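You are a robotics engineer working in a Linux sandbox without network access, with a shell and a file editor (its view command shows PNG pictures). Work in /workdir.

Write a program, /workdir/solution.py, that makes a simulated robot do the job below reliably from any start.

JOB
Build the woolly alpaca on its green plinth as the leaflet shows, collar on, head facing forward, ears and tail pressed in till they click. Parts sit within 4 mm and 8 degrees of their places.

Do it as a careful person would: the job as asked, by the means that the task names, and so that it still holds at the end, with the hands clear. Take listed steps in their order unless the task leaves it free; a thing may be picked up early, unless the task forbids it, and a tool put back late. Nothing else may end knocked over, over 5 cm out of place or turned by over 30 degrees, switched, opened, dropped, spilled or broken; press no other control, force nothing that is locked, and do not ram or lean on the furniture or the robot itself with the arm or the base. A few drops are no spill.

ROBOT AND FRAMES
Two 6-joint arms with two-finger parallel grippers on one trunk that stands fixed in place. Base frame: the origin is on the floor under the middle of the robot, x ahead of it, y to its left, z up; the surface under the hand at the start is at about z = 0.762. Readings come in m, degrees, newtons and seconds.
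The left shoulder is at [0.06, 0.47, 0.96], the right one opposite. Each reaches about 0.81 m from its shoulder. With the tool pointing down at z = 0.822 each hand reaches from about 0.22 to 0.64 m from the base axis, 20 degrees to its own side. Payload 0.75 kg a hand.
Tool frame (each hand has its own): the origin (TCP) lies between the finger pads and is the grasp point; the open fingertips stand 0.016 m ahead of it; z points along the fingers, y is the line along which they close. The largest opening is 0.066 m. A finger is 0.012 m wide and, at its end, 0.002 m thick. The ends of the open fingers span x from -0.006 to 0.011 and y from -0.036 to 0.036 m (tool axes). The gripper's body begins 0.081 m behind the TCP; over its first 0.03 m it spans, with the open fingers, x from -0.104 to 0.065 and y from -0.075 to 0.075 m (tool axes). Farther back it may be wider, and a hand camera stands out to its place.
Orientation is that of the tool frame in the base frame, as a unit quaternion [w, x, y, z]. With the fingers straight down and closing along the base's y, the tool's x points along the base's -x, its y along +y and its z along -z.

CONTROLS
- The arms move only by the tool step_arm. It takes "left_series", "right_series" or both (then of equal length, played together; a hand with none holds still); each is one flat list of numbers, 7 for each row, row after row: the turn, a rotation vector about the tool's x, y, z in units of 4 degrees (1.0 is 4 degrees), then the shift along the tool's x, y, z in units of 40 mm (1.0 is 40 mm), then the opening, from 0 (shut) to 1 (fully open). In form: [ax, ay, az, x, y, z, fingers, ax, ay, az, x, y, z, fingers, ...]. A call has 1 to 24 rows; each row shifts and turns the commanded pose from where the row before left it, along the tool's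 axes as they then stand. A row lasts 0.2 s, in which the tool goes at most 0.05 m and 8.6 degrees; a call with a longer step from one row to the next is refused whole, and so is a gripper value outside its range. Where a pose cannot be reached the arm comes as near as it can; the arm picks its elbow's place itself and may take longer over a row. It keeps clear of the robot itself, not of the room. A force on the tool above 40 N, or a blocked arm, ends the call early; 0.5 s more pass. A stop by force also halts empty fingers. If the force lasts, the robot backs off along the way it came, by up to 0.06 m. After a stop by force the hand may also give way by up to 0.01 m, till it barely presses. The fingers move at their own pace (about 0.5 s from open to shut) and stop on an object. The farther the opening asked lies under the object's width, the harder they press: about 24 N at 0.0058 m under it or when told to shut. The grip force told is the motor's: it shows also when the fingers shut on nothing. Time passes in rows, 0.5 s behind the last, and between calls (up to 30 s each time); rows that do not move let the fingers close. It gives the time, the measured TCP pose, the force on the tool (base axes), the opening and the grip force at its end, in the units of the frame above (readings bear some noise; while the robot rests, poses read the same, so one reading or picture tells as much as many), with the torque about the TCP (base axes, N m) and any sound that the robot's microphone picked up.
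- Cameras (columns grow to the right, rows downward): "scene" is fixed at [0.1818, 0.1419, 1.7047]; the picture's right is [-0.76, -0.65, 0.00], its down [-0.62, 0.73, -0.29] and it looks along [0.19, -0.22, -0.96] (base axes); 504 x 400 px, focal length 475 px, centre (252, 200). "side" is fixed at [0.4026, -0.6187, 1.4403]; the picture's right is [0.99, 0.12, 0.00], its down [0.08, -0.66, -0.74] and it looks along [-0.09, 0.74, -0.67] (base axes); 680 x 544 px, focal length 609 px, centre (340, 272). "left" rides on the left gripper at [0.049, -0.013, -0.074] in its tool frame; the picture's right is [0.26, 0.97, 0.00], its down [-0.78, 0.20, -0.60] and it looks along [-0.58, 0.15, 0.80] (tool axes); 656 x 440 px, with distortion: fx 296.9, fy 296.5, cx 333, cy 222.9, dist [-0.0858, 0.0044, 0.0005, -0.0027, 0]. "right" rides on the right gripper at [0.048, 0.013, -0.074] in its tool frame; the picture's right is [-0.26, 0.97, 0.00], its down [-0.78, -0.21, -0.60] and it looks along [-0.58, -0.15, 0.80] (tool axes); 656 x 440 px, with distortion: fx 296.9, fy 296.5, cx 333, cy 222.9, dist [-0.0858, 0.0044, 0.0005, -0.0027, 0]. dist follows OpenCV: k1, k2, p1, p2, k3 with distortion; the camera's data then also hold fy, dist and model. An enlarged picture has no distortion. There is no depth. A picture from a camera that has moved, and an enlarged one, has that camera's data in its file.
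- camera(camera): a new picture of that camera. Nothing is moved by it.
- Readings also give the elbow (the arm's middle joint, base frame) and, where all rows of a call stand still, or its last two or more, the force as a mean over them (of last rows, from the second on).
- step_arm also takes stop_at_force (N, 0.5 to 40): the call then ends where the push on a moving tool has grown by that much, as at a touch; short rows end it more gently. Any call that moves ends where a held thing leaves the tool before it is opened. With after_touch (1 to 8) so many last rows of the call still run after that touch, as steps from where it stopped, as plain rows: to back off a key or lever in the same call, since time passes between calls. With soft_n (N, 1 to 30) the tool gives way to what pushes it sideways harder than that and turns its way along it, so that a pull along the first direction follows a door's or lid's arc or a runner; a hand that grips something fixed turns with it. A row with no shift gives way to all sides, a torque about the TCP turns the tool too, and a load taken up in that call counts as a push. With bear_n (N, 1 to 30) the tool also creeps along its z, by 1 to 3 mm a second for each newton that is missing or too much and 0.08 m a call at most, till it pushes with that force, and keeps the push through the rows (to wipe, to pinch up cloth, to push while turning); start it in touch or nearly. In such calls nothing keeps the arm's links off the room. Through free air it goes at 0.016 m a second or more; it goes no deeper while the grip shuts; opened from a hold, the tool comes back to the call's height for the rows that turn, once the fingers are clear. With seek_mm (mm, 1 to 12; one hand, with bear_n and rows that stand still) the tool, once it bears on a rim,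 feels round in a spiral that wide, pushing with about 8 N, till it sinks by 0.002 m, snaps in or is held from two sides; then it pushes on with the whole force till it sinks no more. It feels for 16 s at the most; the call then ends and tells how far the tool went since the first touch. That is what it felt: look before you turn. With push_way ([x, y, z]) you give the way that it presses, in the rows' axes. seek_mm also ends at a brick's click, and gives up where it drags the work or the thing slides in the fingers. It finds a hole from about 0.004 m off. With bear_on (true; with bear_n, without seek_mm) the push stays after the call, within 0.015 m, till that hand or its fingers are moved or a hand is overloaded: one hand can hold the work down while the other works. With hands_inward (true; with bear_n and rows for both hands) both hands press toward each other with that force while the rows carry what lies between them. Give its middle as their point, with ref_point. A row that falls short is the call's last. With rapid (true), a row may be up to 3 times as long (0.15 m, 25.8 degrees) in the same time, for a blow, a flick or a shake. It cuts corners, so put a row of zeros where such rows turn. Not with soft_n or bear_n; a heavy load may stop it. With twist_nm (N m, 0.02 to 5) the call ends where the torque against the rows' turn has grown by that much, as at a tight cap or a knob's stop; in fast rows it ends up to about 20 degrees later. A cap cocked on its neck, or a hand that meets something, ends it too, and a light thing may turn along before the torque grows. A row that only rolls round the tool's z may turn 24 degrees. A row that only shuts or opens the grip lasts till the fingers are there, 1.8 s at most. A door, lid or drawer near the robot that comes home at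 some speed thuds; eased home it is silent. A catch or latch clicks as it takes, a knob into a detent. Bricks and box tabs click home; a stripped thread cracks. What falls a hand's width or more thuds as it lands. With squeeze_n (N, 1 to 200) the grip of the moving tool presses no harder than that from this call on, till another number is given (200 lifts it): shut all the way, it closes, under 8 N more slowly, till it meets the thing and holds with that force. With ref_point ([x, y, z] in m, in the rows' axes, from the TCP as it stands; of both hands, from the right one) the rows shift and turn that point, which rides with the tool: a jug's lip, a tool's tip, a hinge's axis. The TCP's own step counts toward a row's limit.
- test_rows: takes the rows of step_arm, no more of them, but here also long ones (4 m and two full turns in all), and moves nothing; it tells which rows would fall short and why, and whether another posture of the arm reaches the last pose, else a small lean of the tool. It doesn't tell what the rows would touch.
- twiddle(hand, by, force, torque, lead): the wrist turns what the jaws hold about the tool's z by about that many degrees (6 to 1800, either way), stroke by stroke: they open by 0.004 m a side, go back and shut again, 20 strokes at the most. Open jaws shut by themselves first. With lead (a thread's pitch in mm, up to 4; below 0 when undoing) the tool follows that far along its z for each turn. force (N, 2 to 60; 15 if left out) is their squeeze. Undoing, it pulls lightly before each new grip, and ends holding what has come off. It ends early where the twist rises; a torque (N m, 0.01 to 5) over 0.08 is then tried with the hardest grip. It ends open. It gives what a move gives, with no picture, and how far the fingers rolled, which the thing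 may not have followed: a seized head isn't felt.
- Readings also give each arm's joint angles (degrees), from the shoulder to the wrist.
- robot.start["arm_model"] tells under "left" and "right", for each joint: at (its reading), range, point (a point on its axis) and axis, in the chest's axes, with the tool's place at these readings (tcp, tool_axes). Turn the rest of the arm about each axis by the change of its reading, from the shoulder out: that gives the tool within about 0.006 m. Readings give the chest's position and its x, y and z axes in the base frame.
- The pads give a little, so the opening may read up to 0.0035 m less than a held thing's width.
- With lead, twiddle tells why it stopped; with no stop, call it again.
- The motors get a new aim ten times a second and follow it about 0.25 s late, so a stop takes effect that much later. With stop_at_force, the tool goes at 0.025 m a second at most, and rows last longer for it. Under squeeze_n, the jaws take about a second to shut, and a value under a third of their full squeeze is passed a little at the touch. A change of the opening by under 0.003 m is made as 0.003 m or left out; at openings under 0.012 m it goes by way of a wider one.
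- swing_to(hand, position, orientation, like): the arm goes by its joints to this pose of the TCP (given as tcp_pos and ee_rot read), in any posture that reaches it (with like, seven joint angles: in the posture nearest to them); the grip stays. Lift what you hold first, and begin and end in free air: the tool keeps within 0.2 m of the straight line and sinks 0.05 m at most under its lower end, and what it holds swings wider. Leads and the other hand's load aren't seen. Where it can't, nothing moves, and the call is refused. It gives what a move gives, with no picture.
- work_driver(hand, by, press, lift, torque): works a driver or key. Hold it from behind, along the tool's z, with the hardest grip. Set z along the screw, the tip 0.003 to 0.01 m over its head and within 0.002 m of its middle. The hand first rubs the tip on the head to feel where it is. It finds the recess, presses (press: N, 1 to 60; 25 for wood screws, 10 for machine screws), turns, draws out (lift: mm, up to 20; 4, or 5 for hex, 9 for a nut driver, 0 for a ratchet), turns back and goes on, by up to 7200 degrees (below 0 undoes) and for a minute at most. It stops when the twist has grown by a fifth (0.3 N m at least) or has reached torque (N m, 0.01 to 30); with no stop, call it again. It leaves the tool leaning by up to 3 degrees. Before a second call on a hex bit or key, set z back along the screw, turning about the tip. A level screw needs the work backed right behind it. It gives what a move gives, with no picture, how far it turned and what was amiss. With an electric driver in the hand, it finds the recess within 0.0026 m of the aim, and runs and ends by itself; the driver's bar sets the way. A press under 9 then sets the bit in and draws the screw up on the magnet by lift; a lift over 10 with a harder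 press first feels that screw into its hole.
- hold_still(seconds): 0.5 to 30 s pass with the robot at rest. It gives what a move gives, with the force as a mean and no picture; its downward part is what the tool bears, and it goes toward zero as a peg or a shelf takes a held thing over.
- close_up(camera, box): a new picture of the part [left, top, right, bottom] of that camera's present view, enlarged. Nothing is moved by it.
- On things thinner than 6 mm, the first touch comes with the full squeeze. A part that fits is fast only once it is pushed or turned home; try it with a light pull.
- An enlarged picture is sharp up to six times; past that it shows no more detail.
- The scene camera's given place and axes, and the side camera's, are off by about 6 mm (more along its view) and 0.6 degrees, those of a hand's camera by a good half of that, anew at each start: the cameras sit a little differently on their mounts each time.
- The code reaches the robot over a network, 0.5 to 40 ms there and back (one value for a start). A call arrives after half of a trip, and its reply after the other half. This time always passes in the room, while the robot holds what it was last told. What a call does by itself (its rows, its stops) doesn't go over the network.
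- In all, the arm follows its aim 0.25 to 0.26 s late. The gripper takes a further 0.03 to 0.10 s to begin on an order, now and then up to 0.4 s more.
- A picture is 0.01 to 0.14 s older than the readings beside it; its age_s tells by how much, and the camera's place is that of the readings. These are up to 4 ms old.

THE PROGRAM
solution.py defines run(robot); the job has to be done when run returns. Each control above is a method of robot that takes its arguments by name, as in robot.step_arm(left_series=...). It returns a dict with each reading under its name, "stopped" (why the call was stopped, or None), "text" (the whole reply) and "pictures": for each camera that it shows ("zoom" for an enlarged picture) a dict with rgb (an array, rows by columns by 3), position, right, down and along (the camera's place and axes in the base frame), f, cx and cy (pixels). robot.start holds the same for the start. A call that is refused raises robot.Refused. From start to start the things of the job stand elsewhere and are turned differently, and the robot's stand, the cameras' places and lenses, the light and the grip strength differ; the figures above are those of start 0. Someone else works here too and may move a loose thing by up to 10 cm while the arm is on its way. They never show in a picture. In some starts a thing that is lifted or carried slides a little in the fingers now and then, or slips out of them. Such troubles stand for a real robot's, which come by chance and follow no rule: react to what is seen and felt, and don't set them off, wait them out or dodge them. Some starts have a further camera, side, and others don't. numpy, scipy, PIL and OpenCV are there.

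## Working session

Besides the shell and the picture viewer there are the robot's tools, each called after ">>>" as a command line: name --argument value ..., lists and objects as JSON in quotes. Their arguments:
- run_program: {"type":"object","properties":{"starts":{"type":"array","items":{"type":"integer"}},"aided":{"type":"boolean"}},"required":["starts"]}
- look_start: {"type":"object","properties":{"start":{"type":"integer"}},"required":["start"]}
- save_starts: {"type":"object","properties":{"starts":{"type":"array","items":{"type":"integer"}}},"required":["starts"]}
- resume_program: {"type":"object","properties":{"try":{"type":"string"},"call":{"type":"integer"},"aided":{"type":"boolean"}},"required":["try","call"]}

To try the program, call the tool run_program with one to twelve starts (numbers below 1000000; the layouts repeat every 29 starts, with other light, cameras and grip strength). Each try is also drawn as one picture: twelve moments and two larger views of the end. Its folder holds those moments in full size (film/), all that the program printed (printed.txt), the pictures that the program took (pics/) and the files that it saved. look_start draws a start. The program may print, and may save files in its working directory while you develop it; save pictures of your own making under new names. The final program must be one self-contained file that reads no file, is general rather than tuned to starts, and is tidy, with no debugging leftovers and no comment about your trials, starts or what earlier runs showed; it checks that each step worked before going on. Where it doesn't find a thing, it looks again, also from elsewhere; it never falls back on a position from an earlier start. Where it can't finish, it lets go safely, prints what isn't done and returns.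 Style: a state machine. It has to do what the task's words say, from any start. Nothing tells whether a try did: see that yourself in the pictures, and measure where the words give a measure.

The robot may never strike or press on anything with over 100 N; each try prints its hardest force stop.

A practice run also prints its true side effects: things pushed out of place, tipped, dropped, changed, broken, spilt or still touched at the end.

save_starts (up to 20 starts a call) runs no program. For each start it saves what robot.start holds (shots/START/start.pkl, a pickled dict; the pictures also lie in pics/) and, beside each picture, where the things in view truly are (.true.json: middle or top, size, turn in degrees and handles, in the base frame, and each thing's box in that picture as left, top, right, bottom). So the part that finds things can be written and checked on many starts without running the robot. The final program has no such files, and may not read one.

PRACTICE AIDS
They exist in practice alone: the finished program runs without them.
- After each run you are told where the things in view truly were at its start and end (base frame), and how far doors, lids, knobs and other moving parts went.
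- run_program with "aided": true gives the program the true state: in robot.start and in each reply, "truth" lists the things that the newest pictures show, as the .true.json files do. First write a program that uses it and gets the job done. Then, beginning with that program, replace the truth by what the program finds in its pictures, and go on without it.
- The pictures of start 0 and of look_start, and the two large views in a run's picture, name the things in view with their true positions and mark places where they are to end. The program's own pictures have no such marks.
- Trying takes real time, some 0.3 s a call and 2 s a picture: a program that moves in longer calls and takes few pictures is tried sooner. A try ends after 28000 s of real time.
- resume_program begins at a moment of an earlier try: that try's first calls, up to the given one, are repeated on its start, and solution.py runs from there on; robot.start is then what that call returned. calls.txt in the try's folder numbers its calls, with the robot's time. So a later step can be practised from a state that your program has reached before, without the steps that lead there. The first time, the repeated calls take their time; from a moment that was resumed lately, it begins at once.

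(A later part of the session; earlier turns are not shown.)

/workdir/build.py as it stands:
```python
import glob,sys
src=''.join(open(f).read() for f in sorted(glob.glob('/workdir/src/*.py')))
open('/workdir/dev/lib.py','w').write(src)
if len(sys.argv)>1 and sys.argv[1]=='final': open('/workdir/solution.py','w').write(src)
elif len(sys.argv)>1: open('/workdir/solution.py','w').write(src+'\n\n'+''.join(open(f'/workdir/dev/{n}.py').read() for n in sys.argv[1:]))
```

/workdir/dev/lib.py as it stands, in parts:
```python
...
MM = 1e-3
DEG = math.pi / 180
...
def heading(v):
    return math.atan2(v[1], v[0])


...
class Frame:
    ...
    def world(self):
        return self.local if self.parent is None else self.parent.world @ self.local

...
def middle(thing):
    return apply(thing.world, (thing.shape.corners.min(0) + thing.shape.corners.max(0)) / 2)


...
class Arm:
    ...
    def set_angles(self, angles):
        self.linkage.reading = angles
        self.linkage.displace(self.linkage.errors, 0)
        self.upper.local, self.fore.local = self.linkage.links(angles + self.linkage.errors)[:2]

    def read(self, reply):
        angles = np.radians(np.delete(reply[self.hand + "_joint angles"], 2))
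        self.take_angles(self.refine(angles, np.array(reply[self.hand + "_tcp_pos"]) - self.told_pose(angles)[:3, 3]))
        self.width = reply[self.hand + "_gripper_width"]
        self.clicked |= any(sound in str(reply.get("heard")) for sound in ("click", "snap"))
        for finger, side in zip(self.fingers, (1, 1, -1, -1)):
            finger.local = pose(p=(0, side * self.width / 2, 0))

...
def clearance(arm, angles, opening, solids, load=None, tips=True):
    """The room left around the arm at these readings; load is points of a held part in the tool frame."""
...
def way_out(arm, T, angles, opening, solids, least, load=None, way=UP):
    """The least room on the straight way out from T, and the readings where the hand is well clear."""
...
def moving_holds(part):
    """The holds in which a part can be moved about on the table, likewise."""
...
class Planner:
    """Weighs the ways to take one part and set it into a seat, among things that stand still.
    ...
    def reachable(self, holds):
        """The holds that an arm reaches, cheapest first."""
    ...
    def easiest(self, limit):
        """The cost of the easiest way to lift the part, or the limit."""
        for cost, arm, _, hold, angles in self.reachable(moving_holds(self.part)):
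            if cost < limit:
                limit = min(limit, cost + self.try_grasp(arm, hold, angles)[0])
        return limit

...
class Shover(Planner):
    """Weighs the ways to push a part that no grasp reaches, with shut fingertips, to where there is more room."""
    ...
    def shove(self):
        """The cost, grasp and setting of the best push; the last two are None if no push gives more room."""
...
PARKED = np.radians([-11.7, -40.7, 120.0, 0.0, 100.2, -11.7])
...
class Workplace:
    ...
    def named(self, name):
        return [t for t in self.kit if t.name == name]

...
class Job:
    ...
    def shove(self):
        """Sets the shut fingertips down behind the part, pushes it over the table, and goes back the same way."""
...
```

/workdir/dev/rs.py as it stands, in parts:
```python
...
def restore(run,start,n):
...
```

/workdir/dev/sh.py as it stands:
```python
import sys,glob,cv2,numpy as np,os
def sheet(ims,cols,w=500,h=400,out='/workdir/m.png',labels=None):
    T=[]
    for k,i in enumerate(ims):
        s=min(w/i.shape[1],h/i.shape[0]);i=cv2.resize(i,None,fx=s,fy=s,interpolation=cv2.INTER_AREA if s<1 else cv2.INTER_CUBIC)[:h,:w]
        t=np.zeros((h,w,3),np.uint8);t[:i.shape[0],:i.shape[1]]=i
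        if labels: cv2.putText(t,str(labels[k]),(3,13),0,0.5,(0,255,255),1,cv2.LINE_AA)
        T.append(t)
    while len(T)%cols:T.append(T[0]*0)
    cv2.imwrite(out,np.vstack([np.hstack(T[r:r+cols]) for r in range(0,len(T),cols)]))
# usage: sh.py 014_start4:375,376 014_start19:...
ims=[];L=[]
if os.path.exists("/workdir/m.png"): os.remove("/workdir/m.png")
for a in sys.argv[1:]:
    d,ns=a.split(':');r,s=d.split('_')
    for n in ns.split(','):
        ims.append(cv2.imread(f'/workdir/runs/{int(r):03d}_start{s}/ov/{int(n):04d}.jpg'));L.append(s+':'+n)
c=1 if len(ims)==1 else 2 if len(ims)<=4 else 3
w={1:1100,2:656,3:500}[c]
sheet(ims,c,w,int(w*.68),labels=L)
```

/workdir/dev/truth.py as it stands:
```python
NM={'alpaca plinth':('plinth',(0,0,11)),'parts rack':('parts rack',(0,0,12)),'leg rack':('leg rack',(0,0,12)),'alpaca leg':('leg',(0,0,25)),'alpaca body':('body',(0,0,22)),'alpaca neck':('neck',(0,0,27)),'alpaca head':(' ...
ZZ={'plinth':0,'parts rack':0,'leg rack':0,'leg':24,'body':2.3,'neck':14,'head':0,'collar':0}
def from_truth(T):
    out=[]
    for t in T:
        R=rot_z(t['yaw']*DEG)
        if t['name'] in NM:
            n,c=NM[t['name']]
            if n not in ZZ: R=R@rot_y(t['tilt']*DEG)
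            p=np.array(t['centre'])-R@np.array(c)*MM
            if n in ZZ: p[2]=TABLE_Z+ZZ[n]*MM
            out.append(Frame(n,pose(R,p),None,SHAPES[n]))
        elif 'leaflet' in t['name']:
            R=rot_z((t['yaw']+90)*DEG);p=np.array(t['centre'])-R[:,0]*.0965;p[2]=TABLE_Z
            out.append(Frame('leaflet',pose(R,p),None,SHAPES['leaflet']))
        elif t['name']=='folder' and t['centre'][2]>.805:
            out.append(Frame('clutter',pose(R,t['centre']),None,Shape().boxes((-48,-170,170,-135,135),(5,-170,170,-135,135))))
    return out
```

```bash
cd /workdir; awk -F'[][]' '$2>=526 && $2<=722' runs/032_start169/trace.txt | grep -v '   n \| settle ' | cut -c1-180; awk -F'[][]' '$2<=526' runs/032_start169/trace.txt | grep  'locate\|EXAM\|FORES\|PLAN' | cut -c1-180 | uniq
```

```text
[526] study [525, 526] *ear=0.97 [-0.1 -0.6  0.  -0.  -0.   0.1] [-0.  -0.7  0.4 -0.2 -0.   0.3] 0.0s
[526] RESULT ear True [0.1 0.  0.4] 0.23 click True misses 1
[526] == CHOOSE
[526] PLAN ear left to ear [-5. 10. 32.] tilt 60 open 34 w 12 0.0s
[526] == REACH
[527] travel left [ 25.  62.  41.  31.  67. 107.] err [-0.1 -0.1  0.1  0.4 -0.3 -0.6] 0.1s
[528] study [528] *ear=0.14 [13.5 -5.6  0.   0.   0.  -8.5] 0.2s
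[528] study [528] *ear=0.41 [12.5 12.7  0.   0.   0.   0.2] 0.3s
[528] study [528] *ear=0.36 [10.6  5.1  0.  -0.  -0.   5.6] 0.3s
[528] == SURVEY
[544] study [544] *plinth=0.96 *leg rack=0.78 *parts rack=0.86 [ 0.2  0.9 -0.   0.  -0.   0. ] [ 0.4  0.6 -0.   0.  -0.   0.1] 0.0s
[544] socket ear False
[544] locate ear 3 0.67 True [650.  73. 768.] tilt 90
[544] == CHOOSE
[544] == SURVEY
[558] study [558] *plinth=0.97 *leg rack=0.81 *parts rack=0.87 *ear=0.58 [ 0.   0.1 -0.  -0.  -0.   0. ] [-0.   0.2  0.   0.  -0.   0.4] 0.5s
[558] == CHOOSE
[558] == EXAMINE
[558] == CHOOSE
[558] SHOVE ear left [650.  76. 768.] [-15.   0.   0.] [ 0.61 -0.35 -0.71] 9.9s
[558] == SHOVE
[559] grip 0.00 0.00
[560] travel left [32. 58. 43. -2. 35. 36.] err [ 0.1  0.1 -0.  -0.2  0.3  0.3] 0.1s
[561] study [561] *ear=0.56 [ 1.8  4.3  0.  -0.  -0.   4.9] 0.2s
[561] study [561] *ear=0.60 [-0.1 -0.1  0.   0.   0.  -0.3] 0.2s
[561] study [561] *ear=0.83 [0.6 5.9 0.  0.  0.  2.7] 0.1s
[568] HALTED something is in the way
[568] == RECOVER
[572] == SURVEY
[587] study [587] *plinth=0.97 *leg rack=0.80 *parts rack=0.87 *ear=0.56 [ 0.3  0.3  0.  -0.  -0.   0. ] [-0.1 -0.1  0.   0.  -0.  -0. ] 0.5s
[587] == CHOOSE
[587] SHOVE ear left [653.  80. 768.] [ -8. -13.   0.] [ 0.61 -0.35 -0.71] 9.6s
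[587] == SHOVE
[588] grip 0.00 0.00
[589] travel left [30. 57. 56.  0. 23. 33.] err [-0.  -0.3  0.8 -0.4 -0.1  0.4] 0.0s
[590] study [590] *ear=0.81 [ 0.1  0.4  0.  -0.   0.  -0.1] 0.0s
[605] == SURVEY
[620] study [620] *plinth=0.97 *leg rack=0.81 *parts rack=0.87 [ 0.  0. -0. -0. -0. -0.] [-0. -0. -0. -0. -0.  0.] 0.1s
[620] socket ear False
[620] locate ear 3 0.73 True [651.  76. 768.] tilt 90
[620] == CHOOSE
[620] SHOVE ear left [652.  73. 768.] [-14.   4.   0.] [ 0.61 -0.35 -0.71] 13.7s
[620] == SHOVE
[621] grip 0.00 0.00
[622] travel left [33. 59. 41. -2. 36. 36.] err [-0.   1.3 -2.1 -0.5  1.1  0.4] 0.1s
[623] study [623] *ear=0.62 [ 5.9 -1.1 -0.   0.1  0.1  5. ] 0.3s
[623] study [623] *ear=0.66 [-0.   0.1  0.   0.   0.   0.3] 0.3s
[623] study [623] *ear=0.57 [-2.6  0.3  0.   0.  -0.   8.8] 0.2s
[638] == RECOVER
[642] == SURVEY
[657] study [657] *plinth=0.97 *leg rack=0.82 *parts rack=0.87 *ear=0.55 [-0.  0. -0. -0. -0.  0.] [ -2.3  -4.7   0.    0.    0.  -10.5] 0.5s
[657] == CHOOSE
[657] SHOVE ear left [657.  68. 768.] [ -4. -14.   0.] [ 0.61 -0.35 -0.71] 7.5s
[657] == SHOVE
[658] grip 0.00 0.00
[659] travel left [31. 58. 56. -2. 23. 95.] err [-0.   0.1  0.  -0.1  0.1 -0.5] 0.1s
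[660] study [660] *ear=0.66 [ 2.   4.6  0.  -0.   0.   8.6] 0.2s
[660] study [660] *ear=0.64 [-0.2 -0.   0.   0.  -0.  -0.6] 0.2s
[660] study [660] *ear=0.44 [0. 0. 0. 0. 0. 0.] 0.2s
[677] == SURVEY
[692] study [692] *plinth=0.97 *leg rack=0.82 *parts rack=0.87 [ 0.  0. -0. -0. -0. -0.] [ 0. -0. -0.  0. -0.  0.] 0.1s
[692] socket ear False
[692] locate ear 3 0.71 True [616.  34. 768.] tilt 90
[692] == CHOOSE
[692] == SURVEY
[706] study [706] *plinth=0.96 *leg rack=0.82 *parts rack=0.87 *ear=0.53 [-0. -0.  0. -0. -0.  0.] [ 0.1 -0.   0.1 -0.2 -0.2  0.2] 0.6s
[706] == CHOOSE
[706] == EXAMINE
[706] == CHOOSE
[706] == SURVEY
[720] study [720] *plinth=0.96 *leg rack=0.81 *parts rack=0.86 *ear=0.50 [-0. -0.  0.  0. -0.  0.] [ 0.7 -0.2  0.   0.  -0.   2.1] 0.7s
[720] == CHOOSE
[720] == EXAMINE
[720] == CHOOSE
[720] == SURVEY
[16] locate leaflet 1 0.97 True [688.  65. 762.] tilt 0
[16] locate plinth 1 0.93 True [517.   1. 762.] tilt 0
[16] locate body 1 0.92 True [384. 232. 795.] tilt 0
[16] locate leg rack 1 0.86 True [519. 216. 762.] tilt 0
[16] locate parts rack 1 0.91 True [ 459. -167.  762.] tilt 0
[16] locate head 1 0.95 True [391.  -7. 781.] tilt 0
[16] locate collar 1 0.89 True [ 345. -155.  770.] tilt 0
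[16] locate neck 1 0.83 True [ 283. -138.  812.] tilt 0
[16] locate tail 3 0.61 True [ 354. -100.  774.] tilt 69
[16] locate ear 3 0.73 True [344.  44. 768.] tilt 90
[16] locate ear 3 0.73 True [581.  94. 768.] tilt 90
[40] == EXAMINE
[42] == FORESEE
[42] PLAN leg left to leg [-40. -13.  22.] tilt 38 open 36 w 14 0.7s
[94] PLAN leg left to leg [-40.  13.  22.] tilt 38 open 36 w 14 0.8s
[141] PLAN leg left to leg [ 40. -13.  22.] tilt 30 open 36 w 14 0.4s
[182] PLAN leg left to leg [40. 13. 22.] tilt 30 open 36 w 14 0.1s
[230] == FORESEE
[230] PLAN body left to body [ 0.  0. 77.] tilt 30 open 66 w 50 12.8s
[267] == FORESEE
[267] PLAN tail right to tail [-46.   0.  44.] tilt 68 open 47 w 25 0.3s
[318] == FORESEE
[318] PLAN neck left to neck [40.  0. 44.] tilt 38 open 46 w 24 0.3s
[360] == FORESEE
[360] PLAN collar right to collar [40.  0. 44.] tilt 30 open 60 w 38 1.7s
[410] == FORESEE
[410] PLAN head left to head [ 0.  0. 56.] tilt 52 open 56 w 34 0.2s
[466] PLAN ear left to ear [ -5. -10.  32.] tilt 82 open 34 w 12 1.9s
[526] PLAN ear left to ear [-5. 10. 32.] tilt 60 open 34 w 12 0.0s
```

```bash
cd /workdir; python3 dev/sh.py 32_169:528,561,590,660,544,706; awk -F'[][]' '$2>=558 && $2<=572' runs/032_start169/trace.txt | cut -c1-180
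```

```text
[558] study [558] *plinth=0.97 *leg rack=0.81 *parts rack=0.87 *ear=0.58 [ 0.   0.1 -0.  -0.  -0.   0. ] [-0.   0.2  0.   0.  -0.   0.4] 0.5s
[558] == CHOOSE
[558] == EXAMINE
[558] == CHOOSE
[558] SHOVE ear left [650.  76. 768.] [-15.   0.   0.] [ 0.61 -0.35 -0.71] 9.9s
[558] == SHOVE
[559] grip 0.00 0.00
[560] travel left [32. 58. 43. -2. 35. 36.] err [ 0.1  0.1 -0.  -0.2  0.3  0.3] 0.1s
[561] study [561] *ear=0.56 [ 1.8  4.3  0.  -0.  -0.   4.9] 0.2s
[561] study [561] *ear=0.60 [-0.1 -0.1  0.   0.   0.  -0.3] 0.2s
[561] study [561] *ear=0.83 [0.6 5.9 0.  0.  0.  2.7] 0.1s
[562]   n None [  3.5   3.9 -12. ] -> [ 0.  -3.1  3.8 -0.2 -0.1 -0.1] F [-4.  4. -0.]
[563]   n None [  0.   -3.1 -12. ] -> [-0.5 -0.8  0.1  0.1 -0.3  0.2] F [-7.  4.  1.]
[564]   n None [ -0.5  -0.8 -12. ] -> [-1.4  0.4 -1.7  0.6  0.3  0.4] F [ 1. -0.  1.]
[565]   n None [ -1.4   0.4 -12. ] -> [ 0.5 -0.5  1.   0.5 -0.1  0.4] F [-3.  2.  1.]
[566]   n None [  0.5  -0.5 -12. ] -> [ 0.4 -0.6  0.8  0.3 -0.2  0.5] F [-7.  3.  1.]
[567]   n None [ 0.4 -0.6 -9.7] -> [-0.5 -0.3 -2.1  0.2  0.   0.6] F [-7.  4.  3.]
[567] settle True 6 [  3.5   3.9 -73.7] -> [-0.5 -0.3 -2.1  0.2  0.   0.6]
[568]   n None [-0.5 -0.3 -8. ] -> [-2.6  1.8 -6.7  0.5  0.7  0.7] F [-4.  3.  4.]
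[568] HALTED something is in the way
[568] == RECOVER
[569]   n 0 [0. 0. 6.] -> [ 0.8 -0.6  4.7 -0.5 -0.2  0.1] F [ 5. -3. -2.]
[570]   n 0 [ 0.8 -0.6  6. ] -> [ 0.3 -0.5  1.8 -0.1 -0.4 -0.2] F [ 3. -2. -3.]
[571]   n 0 [ 0.3 -0.5  6. ] -> [-1.5  1.  -3.7  0.3  0.4 -0.2] F [ 8. -5. -2.]
[572] == SURVEY
```

View /workdir/m.png

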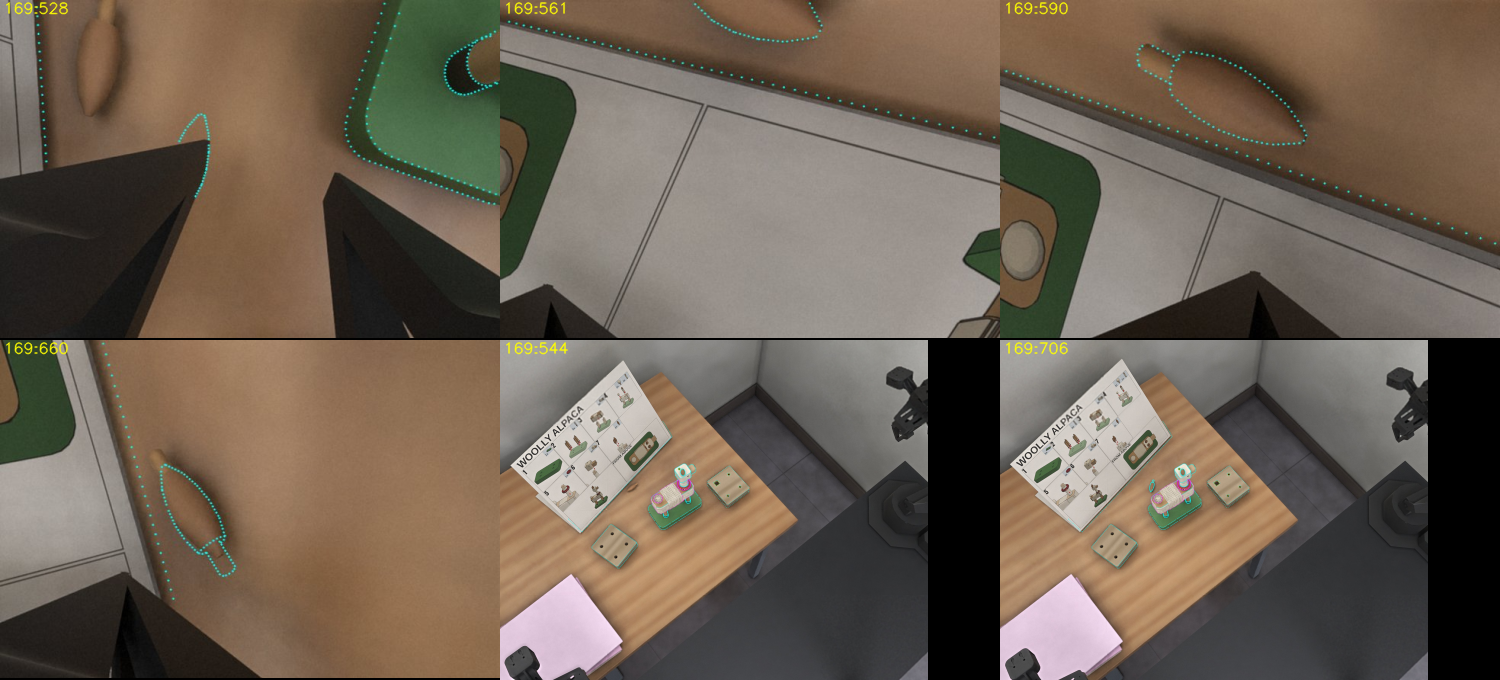

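```bash
cd /workdir; sed -n 12,40p dev/rs.py; cat > dev/t2.py <<'E'
exec(open('/workdir/dev/rs.py').read())
import sys
r=restore(32,169,int(sys.argv[1]))
print(type(r),len(r))
job,w=r[0],r[1] if isinstance(r[1],Workplace) else r[0].place
for a in w.arms: a.set_angles(PARKED)
for t in w.things: print(t.name,(middle(t)/MM).round(),round(heading(t.world[:3,2 if t.name=='ear' else 0])/DEG),t.parent and t.parent.name)
ear=[t for t in w.named('ear') if t.parent is None][0]
for lee in (2,4,6,10):
    P=Planner(ear,w.things,w.arms,lee*MM)
    H=P.reachable(moving_holds(ear))
    rooms=[]
    for cost,arm,_,hold,angles in H:
        if lee==2: rooms.append((round(way_out(arm,ear.world@hold.pose,angles,(hold.width+5)*MM,P.all,.03)[0]/MM,1),round(clearance(arm,angles,(hold.width+5)*MM,P.all,tips=False)/MM,1),arm.hand,round(cost,1),hold.width,np.degrees(angles).round().tolist(),(ear.world@hold.pose)[:3,2].round(2).tolist()))
    if lee==2:
        print(len(H))
        for x in sorted(rooms,key=lambda x:-x[1])[:10]: print(x)
    t=time.process_time();c,g,s=Shover(ear,w.things,w.arms,lee*MM).shove()
    print(lee,'easiest',P.easiest(20),'shove',c,g and (g.arm.hand,((s.seat.local-ear.world)[:3,3]/MM).round()),round(time.process_time()-t))
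E
python3 dev/t2.py 720
```

```text
    F[d['overhead']]=w.overhead
    w.belief.slots={};w.belief.covariance=d['cov'].copy()
    for i,(name,par,local,reading,errors,slot) in enumerate(d['frames']):
        if i not in F: continue
        f=F[i];f.local=local;f.parent=F.get(par) if par is not None else None
        if reading is not None: f.reading,f.errors=reading,errors
        if slot is not None: w.belief.slots[f]=slot
    for a,arm in zip(d['arms'],w.arms):
        arm.set_angles(arm.angles);arm.width=arm.opening=a['width'];arm.held=F.get(a['held'])
        for finger,side in zip(arm.fingers,(1,1,-1,-1)): finger.local=pose(p=(0,side*arm.width/2,0))
    w.lost={F[i] for i in d['lost']};w.calibrated=set(w.arms)
    for k,c in enumerate(d['clutter']):
        s=Shape();s.pieces.append(convex_piece(c.reshape(-1,3)));w.clutter.append(Frame('clutter' if k<len(d['clutter'])-4 else 'unseen',shape=s))
    shots=[Shot(dict(l,rgb=cv2.imdecode(j,1)[:,:,::-1]),F[c]) for l,c,j in d['shots']]
    for t in w.kit:
        if t.parent is not None and t.parent.name not in('tool','leg rack'):
            name,base,holes=[s for s in STEPS if s[0]==t.name][0]
            job.seated[t]=min(seats_on(name,t.parent,holes),key=lambda s:norm((s.local-t.local).ravel()*np.tile([1,1,1,100],4)))
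    job.truth=d['truth']
    return job,w,shots,[F[i] for i in d['targets']]
def ov(w,shot,sc=1,crop=False): return overlay(shot,[t for t in w.things if len(t.shape.edges)],w.blockers(),sc,crop)
def snaps(run,start): return [int(f[-8:-4]) for f in sorted(glob.glob(f'/workdir/runs/{run:03d}_start{start}/ov/*.pkl'))]
<class 'tuple'> 4
leaflet [770. 101. 894.] 13 None
plinth [517.  18. 773.] 86 None
body [517.  17. 860.] -94 plinth
leg rack [527. 232. 774.] 105 None
parts rack [ 466. -151.  774.] -90 None
head [514. -34. 955.] -95 neck
collar [515. -23. 888.] -94 body
neck [515. -22. 910.] -94 body
tail [520.  63. 890.] -94 body
ear [506. -19. 982.] -73 head
ear [618.  31. 768.] 132 None
leg [502. -22. 809.] 87 plinth
leg [533.  57. 809.] 87 plinth
leg [528. -23. 809.] 87 plinth
leg [507.  58. 809.] 88 plinth
clutter [386. 477. 790.] 0 None
clutter [ 761. -274.  790.] 0 None
unseen [1132.  432.  790.] 0 None
unseen [1115. -684.  790.] 0 None
unseen [  57. -923.  790.] 0 None
unseen [-28. 266. 790.] 0 None
20
(-inf, np.float64(-20.5), 'left', np.float64(3.1), 12.4, [35.0, 67.0, 38.0, 14.0, 41.0, -19.0], [0.39, -0.44, -0.81])
(-inf, np.float64(-21.2), 'left', np.float64(3.8), 12.4, [34.0, 60.0, 59.0, 40.0, 18.0, 135.0], [0.49, -0.56, -0.67])
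(-inf, np.float64(-21.2), 'left', np.float64(3.9), 4.9, [35.0, 64.0, 50.0, 32.0, 21.0, 144.0], [0.49, -0.56, -0.67])
(-inf, np.float64(-21.2), 'left', np.float64(4.0), 11.0, [34.0, 58.0, 63.0, 45.0, 16.0, 129.0], [0.49, -0.56, -0.67])
(-inf, np.float64(-21.3), 'left', np.float64(3.7), 12.0, [35.0, 62.0, 56.0, 36.0, 19.0, 139.0], [0.49, -0.56, -0.67])
(-inf, np.float64(-22.4), 'left', np.float64(3.6), 4.9, [35.0, 67.0, 41.0, 19.0, 32.0, 156.0], [0.44, -0.5, -0.74])
(-inf, np.float64(-22.8), 'left', np.float64(3.7), 4.9, [35.0, 65.0, 48.0, 29.0, 23.0, -34.0], [0.49, -0.56, -0.67])
(-inf, np.float64(-22.9), 'left', np.float64(3.1), 12.0, [35.0, 65.0, 45.0, 20.0, 31.0, -25.0], [0.44, -0.5, -0.74])
(-inf, np.float64(-24.2), 'left', np.float64(2.9), 11.0, [35.0, 64.0, 45.0, 15.0, 38.0, -20.0], [0.39, -0.44, -0.81])
(-inf, np.float64(-25.6), 'left', np.float64(3.2), 12.4, [35.0, 62.0, 52.0, 22.0, 27.0, 152.0], [0.44, -0.5, -0.74])
2 easiest 20 shove inf None 1
4 easiest 20 shove inf None 1
6 easiest 20 shove inf None 1
10 easiest 20 shove inf None 1
```

```bash
cd /workdir && ls && wc -l src/*.py && python3 build.py final && python3 dev/unused.py && wc -l solution.py && ls runs | tail -20
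```

```text
build.py
d1.txt
d2.txt
dev
lay0.png
lay1.png
mc.txt
mont.py
old
pics
plotlay.py
runs
shots
solution.py
src
start0
tab.py
tab2.py
   334 src/a_geometry.py
   342 src/b_vision.py
   180 src/c_parts.py
   351 src/d_arm.py
   437 src/e_plan.py
   176 src/f_search.py
   459 src/g_senses.py
   578 src/h_job.py
  2857 total
const _ 1217
comments:
29 # Rigid transforms
170 # Shapes: edges to look for and convex pieces that hide them (built in millimetres)
338 # Fitting shapes to pictures
680 # The kit. Each part's origin lies on the face that it sits on, z up, x toward the alpaca's nose.
689 # The leaflet's steps: the part, what it goes onto, and where.
815 # How each thing can rest on the table, the usual way first: rolled about x and pitched about y by these degrees,
816 # and alike again after a turn of so many.
825 # How each part is handled (millimetres and degrees).
826 #   grip, width: where the fingers take it, and how wide it is there; spins: from how many sides they can;
827 #   depth: how far the fingertips reach past the grip; tilt: the best angle of the fingers to its axis;
828 #   turns: in how many ways it fits its seat; travel: how far it slides into its seat;
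829 #   mouth: how far above its seat it has to be lined up; entry: the point that leads;
830 #   wriggle: how far it may be turned to and fro where it sticks.
842 # Further ways to pinch a part, good enough to move it: the middle, the width and the line of closing.
843 # A round part that lies is taken with its x pointing up.
860 # The arms
1211 # Planning: grasps, ways through the air, and places to watch from
1648 # Searching pictures for things
1824 # The workplace: what stands where, how to look at it, and how to get about in it
1904 # Pictures
1931 # Keeping track of known things
1989 # Finding lost things
2118 # Getting about
2283 # The job
2354 # What is to be done
2436 # Looking at the work, and handling it
2539 # The states
2857 solution.py
030_start139
030_start140
030_start141
030_start142
031_start133
031_start136
031_start143
031_start144
031_start145
031_start146
031_start147
031_start148
032_start136
032_start144
032_start149
032_start150
032_start151
032_start152
032_start153
032_start169
```

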